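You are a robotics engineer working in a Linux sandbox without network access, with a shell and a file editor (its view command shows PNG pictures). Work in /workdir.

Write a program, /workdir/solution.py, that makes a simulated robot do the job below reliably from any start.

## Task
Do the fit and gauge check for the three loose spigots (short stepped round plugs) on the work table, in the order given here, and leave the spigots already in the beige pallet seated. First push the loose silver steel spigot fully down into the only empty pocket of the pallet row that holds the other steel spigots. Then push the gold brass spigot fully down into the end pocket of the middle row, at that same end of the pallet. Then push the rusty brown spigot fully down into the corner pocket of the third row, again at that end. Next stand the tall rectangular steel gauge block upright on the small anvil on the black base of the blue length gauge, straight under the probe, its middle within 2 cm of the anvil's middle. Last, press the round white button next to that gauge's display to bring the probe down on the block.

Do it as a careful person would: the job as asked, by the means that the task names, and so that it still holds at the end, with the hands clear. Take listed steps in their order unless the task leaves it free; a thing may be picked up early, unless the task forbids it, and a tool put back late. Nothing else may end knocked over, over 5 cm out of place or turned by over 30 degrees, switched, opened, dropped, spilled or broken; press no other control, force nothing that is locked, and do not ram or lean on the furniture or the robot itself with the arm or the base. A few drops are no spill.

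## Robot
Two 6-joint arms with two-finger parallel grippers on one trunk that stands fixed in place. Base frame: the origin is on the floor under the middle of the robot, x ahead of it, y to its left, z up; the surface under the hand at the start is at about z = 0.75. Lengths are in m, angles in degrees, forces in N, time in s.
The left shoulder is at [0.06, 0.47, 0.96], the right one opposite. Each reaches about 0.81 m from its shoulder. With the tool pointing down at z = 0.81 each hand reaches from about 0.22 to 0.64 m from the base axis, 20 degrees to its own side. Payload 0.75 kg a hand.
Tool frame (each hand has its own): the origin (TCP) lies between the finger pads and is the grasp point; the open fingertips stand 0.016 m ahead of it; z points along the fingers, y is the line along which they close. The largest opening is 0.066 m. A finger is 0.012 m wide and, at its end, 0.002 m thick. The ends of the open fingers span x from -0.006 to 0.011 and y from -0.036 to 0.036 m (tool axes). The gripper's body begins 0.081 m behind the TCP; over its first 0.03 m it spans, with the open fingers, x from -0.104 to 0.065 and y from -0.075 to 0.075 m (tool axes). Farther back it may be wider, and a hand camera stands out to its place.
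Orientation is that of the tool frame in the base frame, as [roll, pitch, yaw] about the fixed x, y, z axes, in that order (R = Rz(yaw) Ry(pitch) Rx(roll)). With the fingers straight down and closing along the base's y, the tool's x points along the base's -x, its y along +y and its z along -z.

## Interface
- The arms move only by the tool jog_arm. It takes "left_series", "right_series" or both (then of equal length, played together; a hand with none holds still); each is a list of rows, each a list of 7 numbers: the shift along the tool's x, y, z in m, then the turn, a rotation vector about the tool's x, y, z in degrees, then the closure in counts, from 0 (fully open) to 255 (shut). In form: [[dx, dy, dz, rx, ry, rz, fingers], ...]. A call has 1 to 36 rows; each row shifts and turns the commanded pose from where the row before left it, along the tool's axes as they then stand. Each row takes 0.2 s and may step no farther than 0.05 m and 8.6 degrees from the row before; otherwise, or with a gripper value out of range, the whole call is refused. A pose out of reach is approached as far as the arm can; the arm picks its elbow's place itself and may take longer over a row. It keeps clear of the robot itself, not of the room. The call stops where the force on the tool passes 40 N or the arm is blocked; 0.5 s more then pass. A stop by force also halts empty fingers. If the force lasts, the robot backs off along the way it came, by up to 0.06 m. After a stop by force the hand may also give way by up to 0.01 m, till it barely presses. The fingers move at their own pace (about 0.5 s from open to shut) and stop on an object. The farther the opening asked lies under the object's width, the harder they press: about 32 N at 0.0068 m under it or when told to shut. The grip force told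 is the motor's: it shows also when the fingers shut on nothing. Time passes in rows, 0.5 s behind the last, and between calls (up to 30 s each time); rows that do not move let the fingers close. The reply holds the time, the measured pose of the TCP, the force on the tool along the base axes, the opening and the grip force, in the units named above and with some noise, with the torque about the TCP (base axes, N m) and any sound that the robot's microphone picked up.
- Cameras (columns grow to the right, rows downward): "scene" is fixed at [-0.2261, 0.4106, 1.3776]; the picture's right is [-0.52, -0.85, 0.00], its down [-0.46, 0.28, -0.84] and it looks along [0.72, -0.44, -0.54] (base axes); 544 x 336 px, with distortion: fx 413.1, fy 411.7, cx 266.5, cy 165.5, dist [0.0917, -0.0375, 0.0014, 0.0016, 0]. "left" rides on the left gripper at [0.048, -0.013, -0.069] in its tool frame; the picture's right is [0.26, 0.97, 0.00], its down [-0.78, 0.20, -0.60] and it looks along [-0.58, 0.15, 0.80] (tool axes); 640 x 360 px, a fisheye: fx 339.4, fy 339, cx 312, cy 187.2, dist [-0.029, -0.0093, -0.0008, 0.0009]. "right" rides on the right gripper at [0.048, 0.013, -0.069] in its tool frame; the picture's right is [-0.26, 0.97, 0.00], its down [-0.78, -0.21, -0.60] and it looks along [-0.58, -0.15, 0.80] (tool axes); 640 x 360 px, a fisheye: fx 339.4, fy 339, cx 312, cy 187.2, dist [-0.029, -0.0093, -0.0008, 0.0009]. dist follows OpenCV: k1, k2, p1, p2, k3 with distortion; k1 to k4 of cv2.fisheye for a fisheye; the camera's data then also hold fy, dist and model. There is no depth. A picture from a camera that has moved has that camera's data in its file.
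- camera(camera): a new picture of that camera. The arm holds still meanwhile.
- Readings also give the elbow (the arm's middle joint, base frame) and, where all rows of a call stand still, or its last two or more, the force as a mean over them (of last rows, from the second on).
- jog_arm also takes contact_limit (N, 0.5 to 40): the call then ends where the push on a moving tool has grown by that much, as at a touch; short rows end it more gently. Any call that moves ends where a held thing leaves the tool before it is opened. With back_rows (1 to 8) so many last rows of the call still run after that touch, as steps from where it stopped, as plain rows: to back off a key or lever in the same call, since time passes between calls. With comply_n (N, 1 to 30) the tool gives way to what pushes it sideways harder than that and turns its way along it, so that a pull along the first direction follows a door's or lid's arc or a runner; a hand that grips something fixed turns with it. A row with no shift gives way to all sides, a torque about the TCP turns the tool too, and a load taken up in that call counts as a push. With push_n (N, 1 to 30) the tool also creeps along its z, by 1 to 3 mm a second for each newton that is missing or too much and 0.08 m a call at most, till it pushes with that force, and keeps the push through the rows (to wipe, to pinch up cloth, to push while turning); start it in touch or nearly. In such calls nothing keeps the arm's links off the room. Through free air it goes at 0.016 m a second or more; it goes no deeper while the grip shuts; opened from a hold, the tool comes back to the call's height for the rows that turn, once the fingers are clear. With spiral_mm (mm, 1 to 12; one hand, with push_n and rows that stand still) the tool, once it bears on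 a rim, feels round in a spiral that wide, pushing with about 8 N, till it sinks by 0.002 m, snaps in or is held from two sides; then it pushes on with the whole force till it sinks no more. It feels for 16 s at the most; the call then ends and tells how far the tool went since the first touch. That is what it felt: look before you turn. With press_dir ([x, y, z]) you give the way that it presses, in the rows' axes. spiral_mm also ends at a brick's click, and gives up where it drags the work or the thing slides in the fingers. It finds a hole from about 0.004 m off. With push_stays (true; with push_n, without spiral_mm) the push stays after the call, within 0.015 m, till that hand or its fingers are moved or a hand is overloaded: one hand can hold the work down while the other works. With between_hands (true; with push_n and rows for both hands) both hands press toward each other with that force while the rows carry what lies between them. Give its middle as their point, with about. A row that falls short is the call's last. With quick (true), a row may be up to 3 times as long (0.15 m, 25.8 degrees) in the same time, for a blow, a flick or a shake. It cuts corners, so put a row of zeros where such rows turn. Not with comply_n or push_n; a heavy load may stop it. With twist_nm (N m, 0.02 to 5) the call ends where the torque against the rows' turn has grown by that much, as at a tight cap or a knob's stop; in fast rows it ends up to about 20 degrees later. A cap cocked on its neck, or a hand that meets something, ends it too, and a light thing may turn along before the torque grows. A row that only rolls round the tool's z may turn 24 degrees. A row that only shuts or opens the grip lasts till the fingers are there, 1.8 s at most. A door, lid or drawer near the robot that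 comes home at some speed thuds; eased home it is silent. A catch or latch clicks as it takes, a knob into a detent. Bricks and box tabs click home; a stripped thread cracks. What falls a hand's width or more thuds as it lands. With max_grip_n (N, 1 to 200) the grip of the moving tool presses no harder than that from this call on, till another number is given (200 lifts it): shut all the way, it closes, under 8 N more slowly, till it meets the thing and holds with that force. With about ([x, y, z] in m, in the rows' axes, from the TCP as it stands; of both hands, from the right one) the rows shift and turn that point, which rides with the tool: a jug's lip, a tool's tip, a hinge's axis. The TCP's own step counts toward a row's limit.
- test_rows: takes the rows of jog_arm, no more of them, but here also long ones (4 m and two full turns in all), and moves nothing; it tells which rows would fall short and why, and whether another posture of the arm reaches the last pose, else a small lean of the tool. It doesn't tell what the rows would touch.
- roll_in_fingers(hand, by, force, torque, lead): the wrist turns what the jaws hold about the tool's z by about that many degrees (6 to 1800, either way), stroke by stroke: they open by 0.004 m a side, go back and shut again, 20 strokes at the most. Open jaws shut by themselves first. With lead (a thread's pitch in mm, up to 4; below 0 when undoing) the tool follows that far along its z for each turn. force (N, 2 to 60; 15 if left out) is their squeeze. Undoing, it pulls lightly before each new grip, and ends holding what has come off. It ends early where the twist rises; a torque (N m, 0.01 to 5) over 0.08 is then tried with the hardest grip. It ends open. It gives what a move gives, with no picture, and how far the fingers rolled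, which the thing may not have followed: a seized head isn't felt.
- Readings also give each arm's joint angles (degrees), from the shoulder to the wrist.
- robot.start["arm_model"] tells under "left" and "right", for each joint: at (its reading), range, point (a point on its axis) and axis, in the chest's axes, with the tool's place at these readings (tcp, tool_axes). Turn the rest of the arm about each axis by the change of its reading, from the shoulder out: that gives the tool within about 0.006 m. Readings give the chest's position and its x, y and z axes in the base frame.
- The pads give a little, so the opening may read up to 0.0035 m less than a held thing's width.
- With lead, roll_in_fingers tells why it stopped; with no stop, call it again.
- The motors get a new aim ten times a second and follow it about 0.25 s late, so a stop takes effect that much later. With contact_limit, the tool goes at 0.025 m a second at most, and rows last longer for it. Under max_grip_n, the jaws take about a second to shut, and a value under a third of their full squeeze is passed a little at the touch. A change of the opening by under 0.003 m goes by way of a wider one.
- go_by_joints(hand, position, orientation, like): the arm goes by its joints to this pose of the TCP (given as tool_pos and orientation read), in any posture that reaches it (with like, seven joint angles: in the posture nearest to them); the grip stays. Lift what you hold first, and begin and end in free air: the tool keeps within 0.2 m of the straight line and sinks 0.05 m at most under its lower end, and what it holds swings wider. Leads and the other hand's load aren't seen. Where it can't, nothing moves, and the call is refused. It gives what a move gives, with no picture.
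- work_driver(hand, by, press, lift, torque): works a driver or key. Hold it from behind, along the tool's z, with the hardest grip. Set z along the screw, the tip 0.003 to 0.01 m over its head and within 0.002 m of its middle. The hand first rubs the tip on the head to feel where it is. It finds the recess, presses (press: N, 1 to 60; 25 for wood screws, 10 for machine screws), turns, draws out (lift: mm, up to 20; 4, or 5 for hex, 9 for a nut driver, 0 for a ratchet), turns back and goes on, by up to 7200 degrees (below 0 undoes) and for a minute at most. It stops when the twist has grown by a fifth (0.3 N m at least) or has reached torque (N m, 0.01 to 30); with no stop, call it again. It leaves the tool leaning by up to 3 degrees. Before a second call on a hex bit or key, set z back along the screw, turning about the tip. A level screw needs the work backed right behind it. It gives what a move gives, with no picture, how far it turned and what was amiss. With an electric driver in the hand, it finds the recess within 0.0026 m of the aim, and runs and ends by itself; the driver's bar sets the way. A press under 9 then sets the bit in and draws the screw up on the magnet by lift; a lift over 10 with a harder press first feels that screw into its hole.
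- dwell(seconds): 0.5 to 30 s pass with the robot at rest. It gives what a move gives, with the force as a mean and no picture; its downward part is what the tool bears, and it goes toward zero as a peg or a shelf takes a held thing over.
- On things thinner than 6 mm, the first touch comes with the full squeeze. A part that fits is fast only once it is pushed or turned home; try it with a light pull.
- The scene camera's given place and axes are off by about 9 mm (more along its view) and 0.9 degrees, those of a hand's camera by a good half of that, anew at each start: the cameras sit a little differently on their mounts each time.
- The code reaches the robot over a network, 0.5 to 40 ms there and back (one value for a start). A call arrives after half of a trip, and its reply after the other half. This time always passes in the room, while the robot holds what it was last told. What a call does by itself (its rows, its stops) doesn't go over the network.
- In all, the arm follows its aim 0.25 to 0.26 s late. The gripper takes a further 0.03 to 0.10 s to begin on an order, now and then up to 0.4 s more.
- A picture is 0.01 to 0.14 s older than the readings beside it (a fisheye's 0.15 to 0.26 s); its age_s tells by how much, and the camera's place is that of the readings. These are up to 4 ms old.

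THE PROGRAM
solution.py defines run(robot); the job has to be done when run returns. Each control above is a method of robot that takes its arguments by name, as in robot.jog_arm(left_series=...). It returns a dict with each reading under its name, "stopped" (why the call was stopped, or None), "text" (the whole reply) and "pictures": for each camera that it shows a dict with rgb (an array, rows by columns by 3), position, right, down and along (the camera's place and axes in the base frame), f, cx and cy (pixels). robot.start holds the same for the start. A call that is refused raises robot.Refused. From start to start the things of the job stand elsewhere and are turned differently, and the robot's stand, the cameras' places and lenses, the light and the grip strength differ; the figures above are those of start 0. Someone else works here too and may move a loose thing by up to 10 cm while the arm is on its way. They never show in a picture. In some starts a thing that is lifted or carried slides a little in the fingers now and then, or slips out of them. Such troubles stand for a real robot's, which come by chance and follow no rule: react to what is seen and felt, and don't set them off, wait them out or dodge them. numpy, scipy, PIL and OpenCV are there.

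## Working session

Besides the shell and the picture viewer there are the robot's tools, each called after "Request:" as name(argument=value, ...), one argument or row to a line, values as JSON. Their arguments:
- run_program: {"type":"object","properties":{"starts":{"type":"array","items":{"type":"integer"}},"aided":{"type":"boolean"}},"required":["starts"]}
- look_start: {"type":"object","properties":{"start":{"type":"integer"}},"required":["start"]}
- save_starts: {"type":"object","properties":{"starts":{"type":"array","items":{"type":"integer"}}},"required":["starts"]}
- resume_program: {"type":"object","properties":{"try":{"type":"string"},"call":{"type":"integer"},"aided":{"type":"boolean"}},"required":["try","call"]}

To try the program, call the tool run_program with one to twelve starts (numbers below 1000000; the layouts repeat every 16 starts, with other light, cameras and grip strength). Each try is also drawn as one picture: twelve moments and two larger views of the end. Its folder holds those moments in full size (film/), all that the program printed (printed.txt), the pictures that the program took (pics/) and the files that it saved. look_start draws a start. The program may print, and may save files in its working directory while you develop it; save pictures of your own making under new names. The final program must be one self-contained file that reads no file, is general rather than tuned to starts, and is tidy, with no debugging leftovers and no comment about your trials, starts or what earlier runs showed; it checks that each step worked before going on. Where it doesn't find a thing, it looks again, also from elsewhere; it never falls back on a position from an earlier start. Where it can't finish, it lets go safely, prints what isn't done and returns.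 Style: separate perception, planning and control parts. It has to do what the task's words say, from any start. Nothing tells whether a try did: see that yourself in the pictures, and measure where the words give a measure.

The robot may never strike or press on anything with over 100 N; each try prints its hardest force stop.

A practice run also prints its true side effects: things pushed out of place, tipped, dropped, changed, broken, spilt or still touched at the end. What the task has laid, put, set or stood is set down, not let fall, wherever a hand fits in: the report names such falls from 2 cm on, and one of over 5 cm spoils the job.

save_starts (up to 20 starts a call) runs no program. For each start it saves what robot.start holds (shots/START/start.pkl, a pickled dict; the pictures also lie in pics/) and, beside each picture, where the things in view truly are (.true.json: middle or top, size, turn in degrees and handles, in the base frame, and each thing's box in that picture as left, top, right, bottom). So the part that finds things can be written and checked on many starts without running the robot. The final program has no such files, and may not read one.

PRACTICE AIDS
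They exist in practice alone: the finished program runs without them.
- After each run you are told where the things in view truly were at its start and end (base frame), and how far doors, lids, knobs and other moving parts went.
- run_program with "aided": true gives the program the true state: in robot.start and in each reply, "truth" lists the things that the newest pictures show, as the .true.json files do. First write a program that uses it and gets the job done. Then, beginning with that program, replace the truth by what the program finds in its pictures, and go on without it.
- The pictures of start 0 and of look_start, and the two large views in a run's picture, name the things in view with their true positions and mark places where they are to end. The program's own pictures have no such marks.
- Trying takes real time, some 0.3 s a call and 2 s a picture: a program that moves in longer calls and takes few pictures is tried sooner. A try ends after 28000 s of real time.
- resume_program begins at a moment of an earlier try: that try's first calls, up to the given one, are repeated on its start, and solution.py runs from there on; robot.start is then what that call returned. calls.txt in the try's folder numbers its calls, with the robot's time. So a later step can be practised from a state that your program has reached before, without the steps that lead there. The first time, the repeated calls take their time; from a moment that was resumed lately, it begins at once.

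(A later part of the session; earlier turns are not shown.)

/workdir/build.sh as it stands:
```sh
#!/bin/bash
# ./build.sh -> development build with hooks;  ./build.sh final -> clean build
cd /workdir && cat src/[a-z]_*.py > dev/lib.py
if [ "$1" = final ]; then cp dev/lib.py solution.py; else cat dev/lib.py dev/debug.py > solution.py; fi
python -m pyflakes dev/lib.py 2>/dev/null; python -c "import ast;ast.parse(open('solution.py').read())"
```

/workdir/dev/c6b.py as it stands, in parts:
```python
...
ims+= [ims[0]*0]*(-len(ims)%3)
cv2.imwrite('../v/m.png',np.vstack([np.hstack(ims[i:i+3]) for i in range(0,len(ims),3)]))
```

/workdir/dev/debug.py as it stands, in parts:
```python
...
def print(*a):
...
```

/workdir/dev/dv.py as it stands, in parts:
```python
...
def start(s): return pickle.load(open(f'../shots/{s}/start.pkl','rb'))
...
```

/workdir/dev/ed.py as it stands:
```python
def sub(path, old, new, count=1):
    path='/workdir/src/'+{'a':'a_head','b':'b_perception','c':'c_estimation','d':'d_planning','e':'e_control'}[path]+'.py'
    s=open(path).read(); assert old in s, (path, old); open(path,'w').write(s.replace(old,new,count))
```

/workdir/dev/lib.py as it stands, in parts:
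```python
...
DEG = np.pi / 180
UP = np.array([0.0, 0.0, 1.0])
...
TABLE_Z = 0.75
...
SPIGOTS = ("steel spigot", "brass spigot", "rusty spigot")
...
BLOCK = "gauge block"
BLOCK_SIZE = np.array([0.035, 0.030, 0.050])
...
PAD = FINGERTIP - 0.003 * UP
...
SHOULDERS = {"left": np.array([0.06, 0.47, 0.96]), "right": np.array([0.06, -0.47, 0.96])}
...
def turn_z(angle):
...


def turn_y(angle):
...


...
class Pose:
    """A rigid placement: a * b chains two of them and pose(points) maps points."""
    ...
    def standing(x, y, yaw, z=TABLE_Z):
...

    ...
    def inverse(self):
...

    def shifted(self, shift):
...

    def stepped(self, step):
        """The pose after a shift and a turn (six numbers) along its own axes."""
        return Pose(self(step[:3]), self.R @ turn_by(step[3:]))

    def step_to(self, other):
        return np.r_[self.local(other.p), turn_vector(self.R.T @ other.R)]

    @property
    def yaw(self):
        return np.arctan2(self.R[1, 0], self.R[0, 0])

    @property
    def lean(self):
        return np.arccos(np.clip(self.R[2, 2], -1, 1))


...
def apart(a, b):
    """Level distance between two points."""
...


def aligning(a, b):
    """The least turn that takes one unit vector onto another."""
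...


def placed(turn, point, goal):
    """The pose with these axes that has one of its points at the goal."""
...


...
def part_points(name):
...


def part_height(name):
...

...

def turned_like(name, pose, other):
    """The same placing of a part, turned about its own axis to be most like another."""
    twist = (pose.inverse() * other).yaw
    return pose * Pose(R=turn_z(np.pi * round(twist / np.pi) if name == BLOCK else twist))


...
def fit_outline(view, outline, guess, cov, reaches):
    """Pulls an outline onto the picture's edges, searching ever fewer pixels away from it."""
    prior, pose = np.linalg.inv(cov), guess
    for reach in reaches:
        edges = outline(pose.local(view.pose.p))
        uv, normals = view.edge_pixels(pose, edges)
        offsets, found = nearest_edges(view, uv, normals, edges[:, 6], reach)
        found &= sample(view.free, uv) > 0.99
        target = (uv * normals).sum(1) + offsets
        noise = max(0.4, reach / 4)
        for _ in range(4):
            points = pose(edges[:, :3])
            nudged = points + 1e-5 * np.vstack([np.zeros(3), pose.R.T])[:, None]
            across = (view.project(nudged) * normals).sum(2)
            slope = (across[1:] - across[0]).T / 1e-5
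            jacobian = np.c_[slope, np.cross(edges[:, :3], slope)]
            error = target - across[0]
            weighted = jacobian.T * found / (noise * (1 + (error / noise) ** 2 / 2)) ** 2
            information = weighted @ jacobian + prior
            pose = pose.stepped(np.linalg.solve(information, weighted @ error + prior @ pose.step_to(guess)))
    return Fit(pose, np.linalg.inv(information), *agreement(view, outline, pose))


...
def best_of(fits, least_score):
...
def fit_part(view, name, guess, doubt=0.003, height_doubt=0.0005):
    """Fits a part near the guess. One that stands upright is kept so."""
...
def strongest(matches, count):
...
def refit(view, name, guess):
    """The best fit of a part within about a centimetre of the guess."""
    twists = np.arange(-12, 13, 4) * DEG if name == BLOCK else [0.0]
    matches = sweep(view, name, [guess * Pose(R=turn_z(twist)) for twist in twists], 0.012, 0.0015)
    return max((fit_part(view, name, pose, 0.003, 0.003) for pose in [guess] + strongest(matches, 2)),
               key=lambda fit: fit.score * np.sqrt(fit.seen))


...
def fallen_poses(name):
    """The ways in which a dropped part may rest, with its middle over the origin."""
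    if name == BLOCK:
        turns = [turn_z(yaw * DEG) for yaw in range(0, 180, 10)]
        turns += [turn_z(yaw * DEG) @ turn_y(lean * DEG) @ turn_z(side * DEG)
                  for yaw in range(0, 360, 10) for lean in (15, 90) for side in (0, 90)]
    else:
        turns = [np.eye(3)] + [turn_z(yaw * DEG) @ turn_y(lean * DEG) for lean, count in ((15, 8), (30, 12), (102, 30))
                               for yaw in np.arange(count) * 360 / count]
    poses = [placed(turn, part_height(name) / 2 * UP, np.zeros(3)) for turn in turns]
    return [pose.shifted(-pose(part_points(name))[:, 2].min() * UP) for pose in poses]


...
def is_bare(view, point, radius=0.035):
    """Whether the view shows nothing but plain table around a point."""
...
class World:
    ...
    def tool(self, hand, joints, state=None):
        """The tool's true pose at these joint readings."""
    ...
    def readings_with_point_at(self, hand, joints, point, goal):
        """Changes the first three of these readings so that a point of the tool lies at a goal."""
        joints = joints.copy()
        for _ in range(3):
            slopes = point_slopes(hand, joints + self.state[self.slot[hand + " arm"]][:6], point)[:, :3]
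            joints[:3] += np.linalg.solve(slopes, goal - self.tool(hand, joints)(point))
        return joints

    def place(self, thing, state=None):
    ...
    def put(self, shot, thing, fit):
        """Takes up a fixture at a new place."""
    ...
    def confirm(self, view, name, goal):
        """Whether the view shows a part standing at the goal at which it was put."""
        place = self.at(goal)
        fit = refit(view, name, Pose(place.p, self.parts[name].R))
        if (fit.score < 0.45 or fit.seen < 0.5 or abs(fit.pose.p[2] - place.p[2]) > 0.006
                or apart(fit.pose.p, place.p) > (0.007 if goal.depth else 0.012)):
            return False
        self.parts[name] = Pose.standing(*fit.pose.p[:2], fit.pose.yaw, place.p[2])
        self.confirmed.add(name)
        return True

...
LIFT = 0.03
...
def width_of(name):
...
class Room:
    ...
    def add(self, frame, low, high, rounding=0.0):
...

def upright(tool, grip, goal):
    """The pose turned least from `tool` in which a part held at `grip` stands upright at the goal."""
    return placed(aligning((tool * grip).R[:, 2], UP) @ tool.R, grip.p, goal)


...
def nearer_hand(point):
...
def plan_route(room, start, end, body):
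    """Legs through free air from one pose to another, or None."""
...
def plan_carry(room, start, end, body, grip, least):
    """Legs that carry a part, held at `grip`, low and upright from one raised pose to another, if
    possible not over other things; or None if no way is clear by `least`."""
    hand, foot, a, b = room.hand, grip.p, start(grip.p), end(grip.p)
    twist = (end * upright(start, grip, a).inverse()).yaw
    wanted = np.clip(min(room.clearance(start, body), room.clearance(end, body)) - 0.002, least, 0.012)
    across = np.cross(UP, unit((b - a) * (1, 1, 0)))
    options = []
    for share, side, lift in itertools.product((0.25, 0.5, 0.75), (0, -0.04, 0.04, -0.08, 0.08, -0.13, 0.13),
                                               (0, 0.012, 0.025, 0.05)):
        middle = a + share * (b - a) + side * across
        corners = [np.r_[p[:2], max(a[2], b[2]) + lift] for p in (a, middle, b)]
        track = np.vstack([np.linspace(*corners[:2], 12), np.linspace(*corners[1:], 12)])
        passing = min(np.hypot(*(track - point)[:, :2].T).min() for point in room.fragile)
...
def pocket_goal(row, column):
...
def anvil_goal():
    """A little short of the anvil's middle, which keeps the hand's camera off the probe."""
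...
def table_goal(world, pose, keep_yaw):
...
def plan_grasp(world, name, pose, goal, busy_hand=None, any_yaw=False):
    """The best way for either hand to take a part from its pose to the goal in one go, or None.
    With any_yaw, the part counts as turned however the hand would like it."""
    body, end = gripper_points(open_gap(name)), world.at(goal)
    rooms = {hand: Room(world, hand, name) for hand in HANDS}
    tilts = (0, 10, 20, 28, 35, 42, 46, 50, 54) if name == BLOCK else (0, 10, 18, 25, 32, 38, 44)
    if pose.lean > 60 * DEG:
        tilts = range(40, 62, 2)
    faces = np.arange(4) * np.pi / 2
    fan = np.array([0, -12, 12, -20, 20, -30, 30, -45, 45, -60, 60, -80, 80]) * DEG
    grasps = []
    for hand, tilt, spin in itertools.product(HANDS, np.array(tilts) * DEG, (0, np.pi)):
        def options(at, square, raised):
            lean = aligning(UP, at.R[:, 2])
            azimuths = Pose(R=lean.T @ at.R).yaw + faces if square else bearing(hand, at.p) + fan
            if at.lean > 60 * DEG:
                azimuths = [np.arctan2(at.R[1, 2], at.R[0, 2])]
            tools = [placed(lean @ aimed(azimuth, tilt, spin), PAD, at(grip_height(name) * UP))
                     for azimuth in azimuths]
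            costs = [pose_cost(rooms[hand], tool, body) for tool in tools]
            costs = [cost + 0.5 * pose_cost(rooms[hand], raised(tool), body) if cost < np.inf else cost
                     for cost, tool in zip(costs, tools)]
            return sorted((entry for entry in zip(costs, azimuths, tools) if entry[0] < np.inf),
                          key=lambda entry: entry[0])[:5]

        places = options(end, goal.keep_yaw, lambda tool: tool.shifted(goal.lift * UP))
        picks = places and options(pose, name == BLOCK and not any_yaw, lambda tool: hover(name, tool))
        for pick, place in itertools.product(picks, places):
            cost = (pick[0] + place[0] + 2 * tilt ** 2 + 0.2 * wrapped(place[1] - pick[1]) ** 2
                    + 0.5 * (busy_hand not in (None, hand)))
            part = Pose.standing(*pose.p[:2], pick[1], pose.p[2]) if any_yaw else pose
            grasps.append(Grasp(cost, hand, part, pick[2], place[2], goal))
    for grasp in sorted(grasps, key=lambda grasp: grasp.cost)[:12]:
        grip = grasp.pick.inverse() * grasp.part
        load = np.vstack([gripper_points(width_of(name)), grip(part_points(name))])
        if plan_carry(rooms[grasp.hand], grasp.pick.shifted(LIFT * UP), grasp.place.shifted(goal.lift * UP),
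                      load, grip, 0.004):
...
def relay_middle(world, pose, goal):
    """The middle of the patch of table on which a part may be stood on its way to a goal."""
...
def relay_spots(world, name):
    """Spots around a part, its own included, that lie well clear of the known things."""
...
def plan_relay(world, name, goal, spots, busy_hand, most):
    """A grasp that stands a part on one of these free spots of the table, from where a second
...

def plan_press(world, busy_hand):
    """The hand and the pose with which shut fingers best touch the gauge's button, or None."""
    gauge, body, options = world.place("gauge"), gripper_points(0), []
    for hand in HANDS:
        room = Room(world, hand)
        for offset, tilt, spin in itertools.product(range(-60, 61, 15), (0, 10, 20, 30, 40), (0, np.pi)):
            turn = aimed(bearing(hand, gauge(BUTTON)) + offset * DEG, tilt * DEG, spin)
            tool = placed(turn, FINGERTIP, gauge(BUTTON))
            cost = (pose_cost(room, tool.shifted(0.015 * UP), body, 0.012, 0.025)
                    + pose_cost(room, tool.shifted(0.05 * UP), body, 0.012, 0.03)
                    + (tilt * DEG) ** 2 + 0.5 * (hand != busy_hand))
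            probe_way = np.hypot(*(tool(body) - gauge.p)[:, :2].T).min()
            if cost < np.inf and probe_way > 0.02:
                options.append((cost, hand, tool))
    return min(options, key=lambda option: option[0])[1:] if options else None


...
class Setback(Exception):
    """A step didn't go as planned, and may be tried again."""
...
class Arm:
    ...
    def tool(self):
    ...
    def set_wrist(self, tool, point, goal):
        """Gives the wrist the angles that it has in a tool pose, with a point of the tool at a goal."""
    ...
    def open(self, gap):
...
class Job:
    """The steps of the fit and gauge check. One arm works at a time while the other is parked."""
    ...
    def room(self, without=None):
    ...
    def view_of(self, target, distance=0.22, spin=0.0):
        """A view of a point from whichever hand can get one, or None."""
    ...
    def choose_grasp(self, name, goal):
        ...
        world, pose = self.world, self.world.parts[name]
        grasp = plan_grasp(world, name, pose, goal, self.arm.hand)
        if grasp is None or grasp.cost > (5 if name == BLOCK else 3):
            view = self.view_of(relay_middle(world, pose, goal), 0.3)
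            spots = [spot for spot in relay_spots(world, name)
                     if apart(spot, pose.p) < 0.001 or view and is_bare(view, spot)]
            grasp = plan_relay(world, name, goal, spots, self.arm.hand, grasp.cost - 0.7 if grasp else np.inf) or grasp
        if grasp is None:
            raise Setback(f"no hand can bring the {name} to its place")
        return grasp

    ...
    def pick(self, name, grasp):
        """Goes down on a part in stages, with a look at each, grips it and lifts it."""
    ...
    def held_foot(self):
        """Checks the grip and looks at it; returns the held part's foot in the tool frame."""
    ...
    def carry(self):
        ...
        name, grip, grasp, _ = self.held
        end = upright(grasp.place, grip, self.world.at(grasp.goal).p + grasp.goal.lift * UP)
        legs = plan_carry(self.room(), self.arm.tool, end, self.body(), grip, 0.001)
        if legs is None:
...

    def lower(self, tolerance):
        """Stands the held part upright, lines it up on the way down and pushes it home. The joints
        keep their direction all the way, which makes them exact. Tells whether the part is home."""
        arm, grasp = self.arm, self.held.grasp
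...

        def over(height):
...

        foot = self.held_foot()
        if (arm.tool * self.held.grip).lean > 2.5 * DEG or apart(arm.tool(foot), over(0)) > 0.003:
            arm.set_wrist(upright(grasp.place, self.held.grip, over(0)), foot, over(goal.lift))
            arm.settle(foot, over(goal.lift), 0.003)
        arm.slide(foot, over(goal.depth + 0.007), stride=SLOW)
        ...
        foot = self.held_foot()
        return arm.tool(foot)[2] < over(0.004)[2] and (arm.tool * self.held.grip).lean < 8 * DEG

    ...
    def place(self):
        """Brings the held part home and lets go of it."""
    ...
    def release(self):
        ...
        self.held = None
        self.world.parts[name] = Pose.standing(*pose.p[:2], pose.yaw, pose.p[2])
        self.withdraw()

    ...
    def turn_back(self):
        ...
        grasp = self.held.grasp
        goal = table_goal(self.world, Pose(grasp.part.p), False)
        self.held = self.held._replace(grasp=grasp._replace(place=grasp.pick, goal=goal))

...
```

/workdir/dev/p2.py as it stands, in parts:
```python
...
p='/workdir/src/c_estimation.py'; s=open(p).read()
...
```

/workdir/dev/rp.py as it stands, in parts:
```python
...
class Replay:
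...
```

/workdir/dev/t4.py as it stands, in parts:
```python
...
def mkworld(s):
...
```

View /workdir/v/m.png

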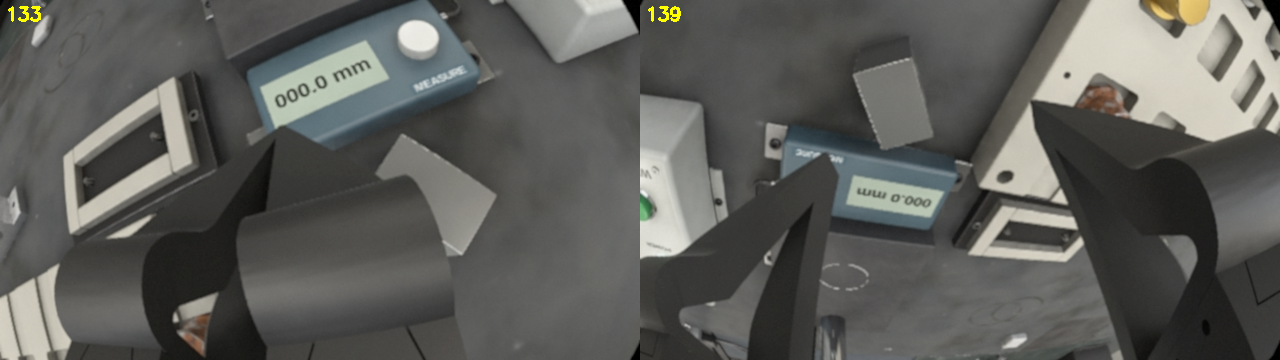

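```bash
cd /workdir/dev && cat > p3.py <<'E'
from ed import sub
sub('a','''    @property
    def lean(self):
        return np.arccos(np.clip(self.R[2, 2], -1, 1))
''','''    @property
    def lean(self):
        return np.arccos(np.clip(self.R[2, 2], -1, 1))

    @property
    def lies(self):
        return self.lean > 55 * DEG
''')
sub('a','''def turned_like(name''','''def resting(name, turn, spot):
    """The pose of a part with these axes that rests on a spot with its middle over it."""
    pose = placed(turn, part_height(name) / 2 * UP, spot)
    return pose.shifted((spot[2] - pose(part_points(name))[:, 2].min()) * UP)


def turned_like(name''')
sub('b','''    poses = [placed(turn, part_height(name) / 2 * UP, np.zeros(3)) for turn in turns]
    return [pose.shifted(-pose(part_points(name))[:, 2].min() * UP) for pose in poses]
''','''    return [resting(name, turn, np.zeros(3)) for turn in turns]
''')
sub('b','"""The ways in which a dropped part may rest, with its middle over the origin."""','"""The ways in which a dropped part may rest on the origin."""')
sub('b','''    return max((fit_part(view, name, pose, 0.003, 0.003) for pose in [guess] + strongest(matches, 2)),
               key=lambda fit: fit.score * np.sqrt(fit.seen))
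''','''    fit = best_of([fit_part(view, name, pose, 0.003, 0.003) for pose in [guess] + strongest(matches, 2)], -1)
    if name == BLOCK and guess.lies:
        other_end = fit_part(view, name, fit.pose * Pose(BLOCK_SIZE[2] * UP, turn_y(np.pi)), 0.002)
        return other_end if other_end.score > fit.score + 0.06 else fit
    return fit
''')
sub('b','"""The best fit of a part within about a centimetre of the guess."""','''"""The best fit of a part within about a centimetre of the guess. A lying block's label may
    show that its top is the other end."""''')
sub('c','''        self.parts[name] = Pose.standing(*fit.pose.p[:2], fit.pose.yaw, place.p[2])
''','''        self.parts[name] = fit.pose if place.lies else Pose.standing(*fit.pose.p[:2], fit.pose.yaw, place.p[2])
''')
sub('c','"""Whether the view shows a part standing at the goal at which it was put."""','"""Whether the view shows a part at the goal at which it was put."""')
sub('d','''def upright(tool, grip, goal):
    """The pose turned least from `tool` in which a part held at `grip` stands upright at the goal."""
    return placed(aligning((tool * grip).R[:, 2], UP) @ tool.R, grip.p, goal)
''','''def aligned(tool, grip, goal):
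    """The pose turned least from `tool` in which a part held at `grip` has the foot and axis of a goal pose."""
    return placed(aligning((tool * grip).R[:, 2], goal.R[:, 2]) @ tool.R, grip.p, goal.p)
''')
sub('d','''    hand, foot, a, b = room.hand, grip.p, start(grip.p), end(grip.p)
    twist = (end * upright(start, grip, a).inverse()).yaw
''','''    if (start * grip).lies:
        return plan_route(room, start, end, body)
    hand, foot, a, b = room.hand, grip.p, start(grip.p), end(grip.p)
    twist = (end * aligned(start, grip, Pose(a)).inverse()).yaw
''')
sub('d','''    if pose.lean > 60 * DEG:
        tilts = range(40, 62, 2)
''','''    if pose.lies:
        tilts = range(50, 131, 10) if end.lies else range(40, 62, 2)
''')
sub('d','if at.lean > 60 * DEG:','if at.lies:')
sub('d','''def plan_press(''','''def plan_righting(world, name, spots, busy_hand):
    """A grasp that stands a lying part up on one of these free spots of the table, or else lays it
    down there turned so that the next grasp can; or None."""
    def standing_up(pose, spot):
        return plan_grasp(world, name, pose, table_goal(world, Pose(spot), False), busy_hand)

    pose = world.parts[name]
    spots = sorted(spots, key=lambda spot: abs(apart(spot, SHOULDERS[nearer_hand(spot)]) - 0.42))[:8]
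    options = [(grasp.cost, grasp) for grasp in (standing_up(pose, spot) for spot in spots) if grasp]
    for spot, yaw in itertools.product([] if options else spots, np.arange(12) * np.pi / 6):
        turned = resting(name, turn_z(yaw) @ pose.R, spot)
        second = standing_up(turned, spot)
        first = second and plan_grasp(world, name, pose, table_goal(world, turned, True), busy_hand)
        if first:
            options.append((second.cost + 0.5 * first.cost, first))
    return min(options, key=lambda option: option[0])[1] if options else None


def plan_press(''')
sub('d','''            cost = (pick[0] + place[0] + 2 * tilt ** 2 + 0.2''','''            cost = (pick[0] + place[0] + 2 * (tilt - end.lean) ** 2 + 0.2''')
sub('e','''        grasp = plan_grasp(world, name, pose, goal, self.arm.hand)
        if grasp is None or grasp.cost > (5 if name == BLOCK else 3):
            view = self.view_of(relay_middle(world, pose, goal), 0.3)
            spots = [spot for spot in relay_spots(world, name)
                     if apart(spot, pose.p) < 0.001 or view and is_bare(view, spot)]
            grasp = plan_relay(world, name, goal, spots, self.arm.hand, grasp.cost - 0.7 if grasp else np.inf) or grasp
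''','''        grasp = None if pose.lies else plan_grasp(world, name, pose, goal, self.arm.hand)
        if grasp is None or grasp.cost > (5 if name == BLOCK else 3):
            view = self.view_of(relay_middle(world, pose, goal), 0.3)
            spots = [spot for spot in relay_spots(world, name)
                     if apart(spot, pose.p) < 0.001 or view and is_bare(view, spot)]
            if pose.lies:
                grasp = plan_righting(world, name, spots, self.arm.hand)
            else:
                most = grasp.cost - 0.7 if grasp else np.inf
                grasp = plan_relay(world, name, goal, spots, self.arm.hand, most) or grasp
''')
sub('e','''        end = upright(grasp.place, grip, self.world.at(grasp.goal).p + grasp.goal.lift * UP)
''','''        end = aligned(grasp.place, grip, self.world.at(grasp.goal).shifted(grasp.goal.lift * UP))
''')
sub('e','''        foot = self.held_foot()
        if (arm.tool * self.held.grip).lean > 2.5 * DEG or apart(arm.tool(foot), over(0)) > 0.003:
            arm.set_wrist(upright(grasp.place, self.held.grip, over(0)), foot, over(goal.lift))
''','''        def slant():
            return (self.world.at(goal).inverse() * arm.tool * self.held.grip).lean

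        foot = self.held_foot()
        if slant() > 2.5 * DEG or apart(arm.tool(foot), over(0)) > 0.003:
            arm.set_wrist(aligned(grasp.place, self.held.grip, self.world.at(goal)), foot, over(goal.lift))
''')
sub('e','''and (arm.tool * self.held.grip).lean < 8 * DEG''','''and slant() < 8 * DEG''')
sub('e','''"""Stands the held part upright, lines it up on the way down and pushes it home. The joints
        keep their direction all the way, which makes them exact. Tells whether the part is home."""''','''"""Straightens the held part, lines it up on the way down and pushes it home. The joints keep
        their direction all the way, which makes them exact. Tells whether the part is home."""''')
sub('e','''        self.world.parts[name] = Pose.standing(*pose.p[:2], pose.yaw, pose.p[2])
''','''        self.world.parts[name] = pose if pose.lies else Pose(pose.p, turn_z(pose.yaw))
''')
sub('e','''        for _ in range(3):
            if not self.held:''','''        for _ in range(4):
            if not self.held:''')
sub('e','''table_goal(self.world, Pose(grasp.part.p), False)''','''table_goal(self.world, grasp.part if grasp.part.lies else Pose(grasp.part.p), False)''')
E
python p3.py && cd .. && ./build.sh && cd dev && cat > t5.py <<'E'
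from t4 import *
def chain(w,n,goal):
    out=[]
    for _ in range(4):
        P=w.parts[n]; g=None if P.lies else plan_grasp(w,n,P,goal)
        if g is None:
            sp=relay_spots(w,n); g=plan_righting(w,n,sp,None) if P.lies else plan_relay(w,n,goal,sp[:6],None,99)
        if g is None: return out+[None]
        out.append('%s%.1f(%d,%d)'%(g.hand[0],g.cost,np.arccos(-g.pick.R[2,2])/DEG,np.arccos(-g.place.R[2,2])/DEG))
        if g.goal is goal: break
        w.parts[n]=g.place*g.pick.inverse()*g.part
    return out
for s,n,lean,goal,at in ((8,BLOCK,90,anvil_goal(),(.53,-.135)),(0,BLOCK,90,anvil_goal(),(.45,.08)),(0,SPIGOTS[2],102,pocket_goal(2,0),(.42,.17)),(8,SPIGOTS[2],102,pocket_goal(2,0),(.42,-.11))):
    for yaw in range(33,393,60):
        w,T=mkworld(s); t=time.time()
        for o in SPIGOTS: 
            if o!=n: del w.parts[o]
        w.parts[n]=resting(n,turn_z(yaw*DEG)@turn_y(lean*DEG),np.r_[at,TABLE_Z])
        print(s,n[:5],yaw,chain(w,n,goal),'%.0fs'%(time.time()-t),flush=True)
E
python t5.py
```

```text
8 gauge 33 ['r0.6(10,10)', 'r1.5(49,40)', None] 51s
8 gauge 93 ['r1.4(20,20)', 'r1.5(49,40)', 'r5.1(50,50)'] 39s
8 gauge 153 ['r4.2(29,59)', 'r0.0(0,0)', 'r4.9(50,50)'] 13s
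8 gauge 213 ['r0.4(9,9)', 'r1.6(49,40)', 'r5.1(49,50)'] 52s
8 gauge 273 ['r4.4(29,59)', 'r4.9(49,50)'] 4s
8 gauge 333 ['r0.9(20,20)', 'r1.5(49,40)', None] 61s
0 gauge 33 ['l0.4(10,10)', 'l1.6(47,42)', 'l0.1(0,0)', 'l5.1(50,50)'] 48s
0 gauge 93 ['l1.8(49,40)', 'l4.0(49,50)'] 3s
0 gauge 153 ['l2.6(49,40)', 'l5.2(50,50)'] 3s
0 gauge 213 ['l1.9(49,40)', 'l5.3(50,50)'] 3s
0 gauge 273 ['r2.9(49,40)', 'l5.4(49,50)'] 3s
0 gauge 333 ['l0.4(10,10)', 'l1.6(49,40)', 'l4.0(50,50)'] 55s
0 rusty 33 ['l0.2(1,1)', 'l3.7(57,44)', 'l0.4(0,0)'] 43s
0 rusty 93 ['l0.5(11,11)', 'l3.9(57,44)', 'l0.4(0,0)'] 40s
0 rusty 153 ['l0.3(1,1)', 'l4.2(43,58)', 'l0.4(0,0)'] 39s
0 rusty 213 ['l4.7(57,44)', 'l0.4(0,0)'] 4s
0 rusty 273 ['l0.7(11,11)', 'l3.8(57,44)', 'l0.5(0,0)'] 40s
0 rusty 333 ['l0.3(1,1)', 'l3.8(59,42)', 'l0.4(0,0)'] 47s
Still running in the background as job /tmp/bash_jobs.1000/b239a9b6677e (pid 4431).
```

```bash
kill -- -$(cat /tmp/bash_jobs.1000/b239a9b6677e/pid) 2>/dev/null; cd /workdir/dev && cat > p4.py <<'E'
from ed import sub
sub('d','''    pose = world.parts[name]
    spots = sorted(spots, key=lambda spot: abs(apart(spot, SHOULDERS[nearer_hand(spot)]) - 0.42))[:8]
    options = [(grasp.cost, grasp) for grasp in (standing_up(pose, spot) for spot in spots) if grasp]
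    for spot, yaw in itertools.product([] if options else spots, np.arange(12) * np.pi / 6):
        turned = resting(name, turn_z(yaw) @ pose.R, spot)
        second = standing_up(turned, spot)
        first = second and plan_grasp(world, name, pose, table_goal(world, turned, True), busy_hand)
        if first:
            options.append((second.cost + 0.5 * first.cost, first))
    return min(options, key=lambda option: option[0])[1] if options else None
''','''    pose = world.parts[name]
    spots = sorted(spots, key=lambda spot: abs(apart(spot, SHOULDERS[nearer_hand(spot)]) - 0.42)
                   + 0.5 * apart(spot, pose.p))
    options = [(grasp.cost, grasp) for grasp in (standing_up(pose, spot) for spot in spots[:10]) if grasp]
    for spot in spots:
        if options:
            break
        for yaw in np.arange(12) * np.pi / 6:
            turned = resting(name, turn_z(yaw) @ pose.R, spot)
            second = standing_up(turned, spot)
            first = second and plan_grasp(world, name, pose, table_goal(world, turned, True), busy_hand)
            if first:
                options.append((second.cost + 0.5 * first.cost, first))
    return min(options, key=lambda option: option[0])[1] if options else None
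''')
E
python p4.py && cat > drop.py <<'E'


# ---- development: lets each part go once, somewhere on its carry
_dropped = set()
_carry = Job.carry
def _carry2(self):
    name, arm = self.held.name, self.arm
    if name in _dropped or self.held.grasp.goal.lift == LIFT:
        return _carry(self)
    _dropped.add(name)
    rng = np.random.default_rng(int(abs(self.robot.start['pictures']['scene']['position'][0]) * 1e6) + len(_dropped))
    follow = arm.follow
    def cut(legs):
        tools = [t for leg in legs for t in leg]
        left = np.array([apart(t(PAD), tools[-1](PAD)) for t in tools])
        want = rng.uniform(0.0, 0.075 if name != BLOCK else 0.2)
        k = max(1, int(np.argmax(left <= want)))
        follow([tools[:k + 1]])
        print('DROP', name, 'at %.0f mm from the goal' % (left[k] * 1e3))
        arm.open(width_of(name) + 0.008); arm.open(0)
        raise Setback('dropped for the test')
    arm.follow = cut
    try: _carry(self)
    finally: del arm.follow
Job.carry = _carry2
E
cd .. && cat > build.sh <<'E'
#!/bin/bash
# ./build.sh -> development build with hooks;  ./build.sh drop -> also lets parts go;  ./build.sh final -> clean build
cd /workdir && cat src/[a-z]_*.py > dev/lib.py
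if [ "$1" = final ]; then cp dev/lib.py solution.py; else cat dev/lib.py dev/debug.py > solution.py; fi
if [ "$1" = drop ]; then cat dev/drop.py >> solution.py; fi
python -m pyflakes dev/lib.py 2>/dev/null; python -c "import ast;ast.parse(open('solution.py').read())"
E
./build.sh drop
```

```text
(no output)
```

Request:
run_program(
  starts=[0,2,10,13],
  aided=true,
)

```text
start 0: the program ran to its end; ended at 527 s after 276 calls; force stops 0; side effects: none; picture: runs/012_start0/film.png
truly, at the start (base frame, m): steel spigot middle [0.478, 0.162, 0.765], turned 145.0 degrees; fifth front pallet pocket top [0.327, 0.284, 0.767], turned -91.0 degrees; brass spigot middle [0.343, 0.148, 0.765], turned -75.0 degrees; fifth middle pallet pocket top [0.395, 0.283, 0.767], turned -91.0 degrees; rusty spigot middle [0.406, 0.104, 0.765], turned -72.0 degrees; fifth back pallet pocket top [0.489, 0.281, 0.767], turned -91.0 degrees; gauge block middle [0.329, 0.036, 0.775], turned -71.0 degrees; gauge anvil top [0.7, 0.165, 0.785], turned -90.0 degrees; white measure button middle [0.606, 0.13, 0.776], slid to -0.0 (shut 0.0, open 0.004); steel spigot middle [0.326, 0.356, 0.783], turned -89.0 degrees; steel spigot middle [0.331, 0.428, 0.783], turned -91.0 degrees; parts pallet middle [0.43, 0.426, 0.765], turned -91.0 degrees; steel spigot middle [0.333, 0.499, 0.783], turned -91.0 degrees; red stop button middle [0.615, -0.05, 0.814], slid to -0.0 (shut 0.0, open 0.004); green wheel button middle [0.615, 0.005, 0.814], slid to -0.0 (shut 0.0, open 0.004); gauge probe middle [0.7, 0.165, 0.975], slid to 0.0 (shut 0.0, open 0.11)
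truly, at the end (base frame, m): steel spigot middle [0.329, 0.284, 0.783], turned 154.0 degrees; fifth front pallet pocket top [0.327, 0.284, 0.767], turned -91.0 degrees; brass spigot middle [0.396, 0.282, 0.783], turned -77.0 degrees; fifth middle pallet pocket top [0.395, 0.283, 0.767], turned -91.0 degrees; rusty spigot middle [0.491, 0.28, 0.783], turned -86.0 degrees; fifth back pallet pocket top [0.489, 0.281, 0.767], turned -91.0 degrees; gauge block middle [0.699, 0.162, 0.81], turned -95.0 degrees; gauge anvil top [0.7, 0.165, 0.785], turned -90.0 degrees; white measure button middle [0.606, 0.13, 0.776], slid to -0.0 (shut 0.0, open 0.004); vice jaw middle [0.289, -0.54, 0.82], slid to 0.0 (shut 0.0, open 0.08); vice screw bar middle [0.215, -0.54, 0.796], turned to 0.0 degrees (shut 0.0, open 200.0); steel spigot middle [0.331, 0.428, 0.783], turned -91.0 degrees; steel spigot middle [0.326, 0.356, 0.783], turned -89.0 degrees; parts pallet middle [0.43, 0.426, 0.765], turned -91.0 degrees
truly, parts that move: white measure button slides from 0 (shut) to 4 (open) mm: -0 at the start, -0 to 3.6 on the way, -0 at the end; red stop button slides from 0 (shut) to 4 (open) mm: -0 at the start, -0 to -0 on the way, -0 at the end; green wheel button slides from 0 (shut) to 4 (open) mm: -0 at the start, -0 to -0 on the way, -0 at the end; gauge probe slides from 0 (shut) to 110 (open) mm: 0 at the start, 0 to 0 on the way, 0 at the end; blue cycle button slides from 0 (shut) to 4 (open) mm: -0 at the start, -0 to -0 on the way, -0 at the end; hatch switch turns from 0 (shut) to 90 (open) degrees: 0 at the start, 0 to 0 on the way, 0 at the end; press ram slides from 0 (shut) to 73 (open) mm: -0 at the start, -0 to -0 on the way, -0 at the end; vice jaw slides from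 0 (shut) to 80 (open) mm: 0 at the start, 0 to 0 on the way, 0 at the end
[47] DROP steel spigot at 42 mm from the goal
[49] Setback: dropped for the test.
[52] Setback: the left arm stopped (stopped in row 4 (left hand): the held thing left the tool; the commanded pose is now the measured one).
[93] DROP brass spigot at 29 mm from the goal
[95] Setback: dropped for the test.
[153] DROP rusty spigot at 14 mm from the goal
[155] Setback: dropped for the test.
[225] DROP gauge block at 163 mm from the goal
[227] Setback: dropped for the test.
[275] The job is done.
[276] calls 276 cpu 71 wall 767

start 2: the program ran to its end; ended at 505 s after 155 calls; force stops 0; side effects: spigot was not pressed home; picture: runs/012_start2/film.png
truly, at the start (base frame, m): steel spigot middle [0.394, -0.167, 0.765], turned -29.0 degrees; fifth front pallet pocket top [0.335, 0.011, 0.767], turned -90.0 degrees; brass spigot middle [0.301, -0.179, 0.765], turned -46.0 degrees; fifth middle pallet pocket top [0.403, 0.011, 0.767], turned -90.0 degrees; rusty spigot middle [0.31, -0.273, 0.765], turned 32.0 degrees; fifth back pallet pocket top [0.497, 0.011, 0.767], turned -90.0 degrees; gauge block middle [0.481, -0.164, 0.775], turned -112.0 degrees; gauge anvil top [0.7, -0.235, 0.785], turned -90.0 degrees; white measure button middle [0.606, -0.27, 0.776], slid to -0.0 (shut 0.0, open 0.004); steel spigot middle [0.335, 0.083, 0.783], turned -90.0 degrees; steel spigot middle [0.335, 0.155, 0.783], turned -90.0 degrees; steel spigot middle [0.335, 0.227, 0.783], turned -90.0 degrees; parts pallet middle [0.435, 0.155, 0.765], turned -90.0 degrees; steel spigot middle [0.335, 0.299, 0.783], turned -90.0 degrees; gauge probe middle [0.7, -0.235, 0.975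], slid to 0.0 (shut 0.0, open 0.11); green wheel button middle [0.615, -0.395, 0.814], slid to -0.0 (shut 0.0, open 0.004)
truly, at the end (base frame, m): steel spigot middle [0.356, -0.124, 0.765], turned 2.0 degrees; fifth front pallet pocket top [0.335, 0.011, 0.767], turned -90.0 degrees; brass spigot middle [0.301, -0.179, 0.765], turned -46.0 degrees; fifth middle pallet pocket top [0.403, 0.011, 0.767], turned -90.0 degrees; rusty spigot middle [0.31, -0.273, 0.765], turned 32.0 degrees; fifth back pallet pocket top [0.497, 0.011, 0.767], turned -90.0 degrees; gauge block middle [0.481, -0.164, 0.775], turned -112.0 degrees; gauge anvil top [0.7, -0.235, 0.785], turned -90.0 degrees; white measure button middle [0.606, -0.27, 0.776], slid to -0.0 (shut 0.0, open 0.004); steel spigot middle [0.335, 0.299, 0.783], turned -90.0 degrees; steel spigot middle [0.335, 0.227, 0.783], turned -90.0 degrees; steel spigot middle [0.335, 0.155, 0.783], turned -90.0 degrees
truly, parts that move: white measure button slides from 0 (shut) to 4 (open) mm: -0 at the start, -0 to -0 on the way, -0 at the end; gauge probe slides from 0 (shut) to 110 (open) mm: 0 at the start, 0 to 0 on the way, 0 at the end; green wheel button slides from 0 (shut) to 4 (open) mm: -0 at the start, -0 to -0 on the way, -0 at the end; red stop button slides from 0 (shut) to 4 (open) mm: -0 at the start, -0 to -0 on the way, -0 at the end; blue cycle button slides from 0 (shut) to 4 (open) mm: -0 at the start, -0 to -0 on the way, -0 at the end; second table drawer slides from 0 (shut) to 340 (open) mm: 0 at the start, 0 to 0 on the way, 0 at the end; third table drawer slides from 0 (shut) to 340 (open) mm: 0 at the start, 0 to 0 on the way, 0 at the end; yellow reset button slides from 0 (shut) to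 4 (open) mm: -0 at the start, -0 to -0 on the way, -0 at the end
[57] DROP steel spigot at 53 mm from the goal
[59] Setback: dropped for the test.
[67] Setback: the steel spigot has moved.
[71] Setback: the steel spigot has moved.
[75] Setback: the steel spigot isn't where it was.
[86] Setback: the steel spigot isn't where it was.
[98] Setback: the steel spigot isn't where it was.
[115] Setback: the steel spigot has moved.
[131] Setback: the steel spigot isn't where it was.
[138] Setback: the steel spigot has moved.
[142] Setback: the steel spigot isn't where it was.
[149] Setback: no hand can bring the steel spigot to its place.
[153] Setback: no hand can bring the steel spigot to its place.
[154] Giving up: there were too many setbacks. Not done: seat the steel spigot, seat the brass spigot, seat the rusty spigot, stand the gauge block on the anvil, press the gauge's button.
[155] calls 155 cpu 126 wall 678

start 10: the program ran to its end; ended at 715 s after 215 calls; force stops 0; side effects: rusty spigot was not pressed home; picture: runs/012_start10/film.png
truly, at the start (base frame, m): steel spigot middle [0.37, -0.259, 0.765], turned -48.0 degrees; fifth front pallet pocket top [0.285, -0.114, 0.767], turned -90.0 degrees; brass spigot middle [0.276, -0.275, 0.765], turned 179.0 degrees; fifth middle pallet pocket top [0.353, -0.114, 0.767], turned -90.0 degrees; rusty spigot middle [0.283, -0.382, 0.765], turned 45.0 degrees; fifth back pallet pocket top [0.447, -0.114, 0.767], turned -90.0 degrees; gauge block middle [0.46, -0.249, 0.775], turned -16.0 degrees; gauge anvil top [0.65, -0.285, 0.785], turned -90.0 degrees; white measure button middle [0.556, -0.32, 0.776], slid to -0.0 (shut 0.0, open 0.004); steel spigot middle [0.285, -0.042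, 0.783], turned -90.0 degrees; steel spigot middle [0.285, 0.03, 0.783], turned -90.0 degrees; steel spigot middle [0.285, 0.102, 0.783], turned -90.0 degrees; parts pallet middle [0.385, 0.03, 0.765], turned -90.0 degrees; steel spigot middle [0.285, 0.174, 0.783], turned -90.0 degrees; gauge probe middle [0.65, -0.285, 0.975], slid to 0.0 (shut 0.0, open 0.11); green wheel button middle [0.565, -0.445, 0.814], slid to -0.0 (shut 0.0, open 0.004)
truly, at the end (base frame, m): steel spigot middle [0.285, -0.114, 0.783], turned -49.0 degrees; fifth front pallet pocket top [0.285, -0.114, 0.767], turned -90.0 degrees; brass spigot middle [0.353, -0.114, 0.783], turned 176.0 degrees; fifth middle pallet pocket top [0.353, -0.114, 0.767], turned -90.0 degrees; rusty spigot middle [0.424, -0.255, 0.768], turned -165.0 degrees; fifth back pallet pocket top [0.447, -0.114, 0.767], turned -90.0 degrees; gauge block middle [0.46, -0.249, 0.775], turned -16.0 degrees; gauge anvil top [0.65, -0.285, 0.785], turned -90.0 degrees; white measure button middle [0.556, -0.32, 0.776], slid to -0.0 (shut 0.0, open 0.004); green wheel button middle [0.565, -0.445, 0.814], slid to -0.0 (shut 0.0, open 0.004); red stop button middle [0.565, -0.5, 0.814], slid to -0.0 (shut 0.0, open 0.004); blue cycle button middle [0.565, -0.555, 0.814], slid to -0.0 (shut 0.0, open 0.004); steel spigot middle [0.285, 0.174, 0.783], turned -90.0 degrees; hatch switch middle [0.565, -0.625, 0.822], turned to 0.0 degrees (shut 0.0, open 90.0)
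truly, parts that move: white measure button slides from 0 (shut) to 4 (open) mm: -0 at the start, -0 to -0 on the way, -0 at the end; gauge probe slides from 0 (shut) to 110 (open) mm: 0 at the start, 0 to 0 on the way, 0 at the end; green wheel button slides from 0 (shut) to 4 (open) mm: -0 at the start, -0 to -0 on the way, -0 at the end; red stop button slides from 0 (shut) to 4 (open) mm: -0 at the start, -0 to -0 on the way, -0 at the end; blue cycle button slides from 0 (shut) to 4 (open) mm: -0 at the start, -0 to -0 on the way, -0 at the end; yellow reset button slides from 0 (shut) to 4 (open) mm: -0 at the start, -0 to -0 on the way, -0 at the end; second table drawer slides from 0 (shut) to 340 (open) mm: 0 at the start, 0 to 0 on the way, 0 at the end; third table drawer slides from 0 (shut) to 340 (open) mm: 0 at the start, 0 to 0 on the way, 0 at the end
[58] DROP steel spigot at 56 mm from the goal
[60] Setback: dropped for the test.
[110] DROP brass spigot at 0 mm from the goal
[112] Setback: dropped for the test.
[163] DROP rusty spigot at 71 mm from the goal
[165] Setback: dropped for the test.
[173] Setback: no hand can bring the rusty spigot to its place.
[177] Setback: no hand can bring the rusty spigot to its place.
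[181] Setback: no hand can bring the rusty spigot to its place.
[185] Setback: no hand can bring the rusty spigot to its place.
[189] Setback: no hand can bring the rusty spigot to its place.
[193] Setback: no hand can bring the rusty spigot to its place.
[197] Setback: no hand can bring the rusty spigot to its place.
[201] Setback: no hand can bring the rusty spigot to its place.
[205] Setback: no hand can bring the rusty spigot to its place.
[209] Setback: no hand can bring the rusty spigot to its place.
[213] Setback: no hand can bring the rusty spigot to its place.
[214] Giving up: there were too many setbacks. Not done: seat the rusty spigot, stand the gauge block on the anvil, press the gauge's button.
[215] calls 215 cpu 397 wall 1209

start 13: the program ran to its end; ended at 604 s after 289 calls; force stops 0; side effects: none; picture: runs/012_start13/film.png
truly, at the start (base frame, m): steel spigot middle [0.411, -0.141, 0.765], turned 18.0 degrees; fifth front pallet pocket top [0.335, 0.014, 0.767], turned -90.0 degrees; brass spigot middle [0.34, -0.087, 0.765], turned 163.0 degrees; fifth middle pallet pocket top [0.403, 0.014, 0.767], turned -90.0 degrees; rusty spigot middle [0.386, -0.279, 0.765], turned 7.0 degrees; fifth back pallet pocket top [0.497, 0.014, 0.767], turned -90.0 degrees; gauge block middle [0.441, -0.342, 0.775], turned 162.0 degrees; gauge anvil top [0.7, -0.335, 0.785], turned -90.0 degrees; white measure button middle [0.606, -0.37, 0.776], slid to -0.0 (shut 0.0, open 0.004); steel spigot middle [0.335, 0.086, 0.783], turned -90.0 degrees; steel spigot middle [0.335, 0.158, 0.783], turned -90.0 degrees; steel spigot middle [0.335, 0.23, 0.783], turned -90.0 degrees; gauge probe middle [0.7, -0.335, 0.975], slid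 to 0.0 (shut 0.0, open 0.11); parts pallet middle [0.435, 0.158, 0.765], turned -90.0 degrees; green wheel button middle [0.615, -0.495, 0.814], slid to -0.0 (shut 0.0, open 0.004); red stop button middle [0.615, -0.55, 0.814], slid to -0.0 (shut 0.0, open 0.004)
truly, at the end (base frame, m): steel spigot middle [0.337, 0.016, 0.783], turned 25.0 degrees; fifth front pallet pocket top [0.335, 0.014, 0.767], turned -90.0 degrees; brass spigot middle [0.403, 0.012, 0.783], turned 165.0 degrees; fifth middle pallet pocket top [0.403, 0.014, 0.767], turned -90.0 degrees; rusty spigot middle [0.5, 0.012, 0.783], turned 5.0 degrees; fifth back pallet pocket top [0.497, 0.014, 0.767], turned -90.0 degrees; gauge block middle [0.699, -0.336, 0.81], turned 162.0 degrees; gauge anvil top [0.7, -0.335, 0.785], turned -90.0 degrees; white measure button middle [0.606, -0.37, 0.776], slid to -0.0 (shut 0.0, open 0.004); steel spigot middle [0.335, 0.302, 0.783], turned -90.0 degrees; steel spigot middle [0.335, 0.23, 0.783], turned -90.0 degrees; steel spigot middle [0.335, 0.158, 0.783], turned -90.0 degrees
truly, parts that move: white measure button slides from 0 (shut) to 4 (open) mm: -0 at the start, -0 to 4 on the way, -0 at the end; gauge probe slides from 0 (shut) to 110 (open) mm: 0 at the start, 0 to 0 on the way, 0 at the end; green wheel button slides from 0 (shut) to 4 (open) mm: -0 at the start, -0 to -0 on the way, -0 at the end; red stop button slides from 0 (shut) to 4 (open) mm: -0 at the start, -0 to -0 on the way, -0 at the end; blue cycle button slides from 0 (shut) to 4 (open) mm: -0 at the start, -0 to -0 on the way, -0 at the end; hatch switch turns from 0 (shut) to 90 (open) degrees: 0 at the start, 0 to 0 on the way, 0 at the end; second table drawer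 slides from 0 (shut) to 340 (open) mm: 0 at the start, 0 to 0 on the way, 0 at the end; first table drawer slides from 0 (shut) to 340 (open) mm: 0 at the start, 0 to 0 on the way, 0 at the end
[57] DROP steel spigot at 0 mm from the goal
[59] Setback: dropped for the test.
[98] DROP brass spigot at 44 mm from the goal
[100] Setback: dropped for the test.
[186] DROP rusty spigot at 44 mm from the goal
[188] Setback: dropped for the test.
[244] DROP gauge block at 185 mm from the goal
[246] Setback: dropped for the test.
[288] The job is done.
[289] calls 289 cpu 70 wall 866
```

```bash
cd /workdir/dev && for k in 0 2 10 13; do echo start $k; grep "DROP\|locate_fallen" ../runs/012_start$k/trace.txt | cut -c1-150 | head -9; python tr.py 012_start$k | awk '$0~/gap 0.0$|gap 0.000|gap 0.04|gap 0.05/' | cut -c1-90 | head -6; done; python - <<'E'
from rp import *
import subprocess
ims=[]
for k,calls in (('012_start2',(60,70)),('012_start10',(166,172))):
    r=Replay(k)
    for c in calls:
        i=min(r.files,key=lambda i:abs(i+1-c-2)); im=cv2.imread(r.files[i]); im=np.clip((im/255.)**.8*255,0,255).astype(np.uint8); cv2.putText(im,k+' '+str(i+1),(5,20),0,.6,(0,255,255),2); ims.append(im)
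cv2.imwrite('../v/m.png',np.vstack([np.hstack(ims[i:i+2]) for i in range(0,len(ims),2)]))
E
```

```text
start 0
DROP steel spigot at 42 mm from the goal
  locate_fallen ('0.71 1.00', array([0.3544, 0.2452, 0.781 ]), 2, array([0.0264, 0.0035, 0.9996]))
DROP brass spigot at 29 mm from the goal
DROP rusty spigot at 14 mm from the goal
  locate_fallen ('0.67 1.00', array([0.4848, 0.2798, 0.7682]), 3, array([ 0.0453, -0.0307,  0.9985]))
DROP gauge block at 163 mm from the goal
52 jog_arm steel spigot [0.358 0.248 0.795] tilt 0 yaw 152.0 last seen 51 tool l [0.368 0.
226 jog_arm gauge block [0.535 0.146 0.775] tilt 0 yaw -85.0 last seen 225 tool l [0.521 0
start 2
DROP steel spigot at 53 mm from the goal
  locate_fallen ('0.53 1.00', array([ 0.3672, -0.1299,  0.7594]), 33, array([-0.326 ,  0.4287,  0.8426]))
  locate_fallen ('0.54 1.00', array([ 0.3588, -0.1232,  0.7725]), 24, array([-0.2708, -0.3047,  0.9131]))
  locate_fallen ('0.51 1.00', array([ 0.3688, -0.1154,  0.7552]), 35, array([-0.2685, -0.5036,  0.8212]))
  locate_fallen ('0.59 0.86', array([ 0.3424, -0.0439,  0.7933]), 100, array([-0.0008,  0.984 , -0.1781]))
  locate_fallen ('0.54 1.00', array([ 0.3643, -0.1269,  0.7656]), 29, array([-0.4162,  0.2511,  0.8739]))
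  locate_fallen ('0.54 1.00', array([ 0.367 , -0.1159,  0.7565]), 34, array([-0.2495, -0.5012,  0.8286]))
start 10
DROP steel spigot at 56 mm from the goal
DROP brass spigot at 0 mm from the goal
  locate_fallen ('0.70 1.00', array([ 0.3571, -0.1146,  0.7682]), 2, array([-0.0152, -0.0291,  0.9995]))
DROP rusty spigot at 71 mm from the goal
  locate_fallen ('0.54 0.88', array([ 0.432 , -0.2667,  0.7695]), 99, array([-0.0519,  0.9868, -0.1537]))
start 13
DROP steel spigot at 0 mm from the goal
  locate_fallen ('0.61 1.00', array([0.3383, 0.0126, 0.7712]), 2, array([-0.0143, -0.0323,  0.9994]))
DROP brass spigot at 44 mm from the goal
DROP rusty spigot at 44 mm from the goal
DROP gauge block at 185 mm from the goal
245 jog_arm gauge block [ 0.515 -0.315  0.775] tilt 0 yaw 162.0 last seen 244 tool r [ 0.5
```

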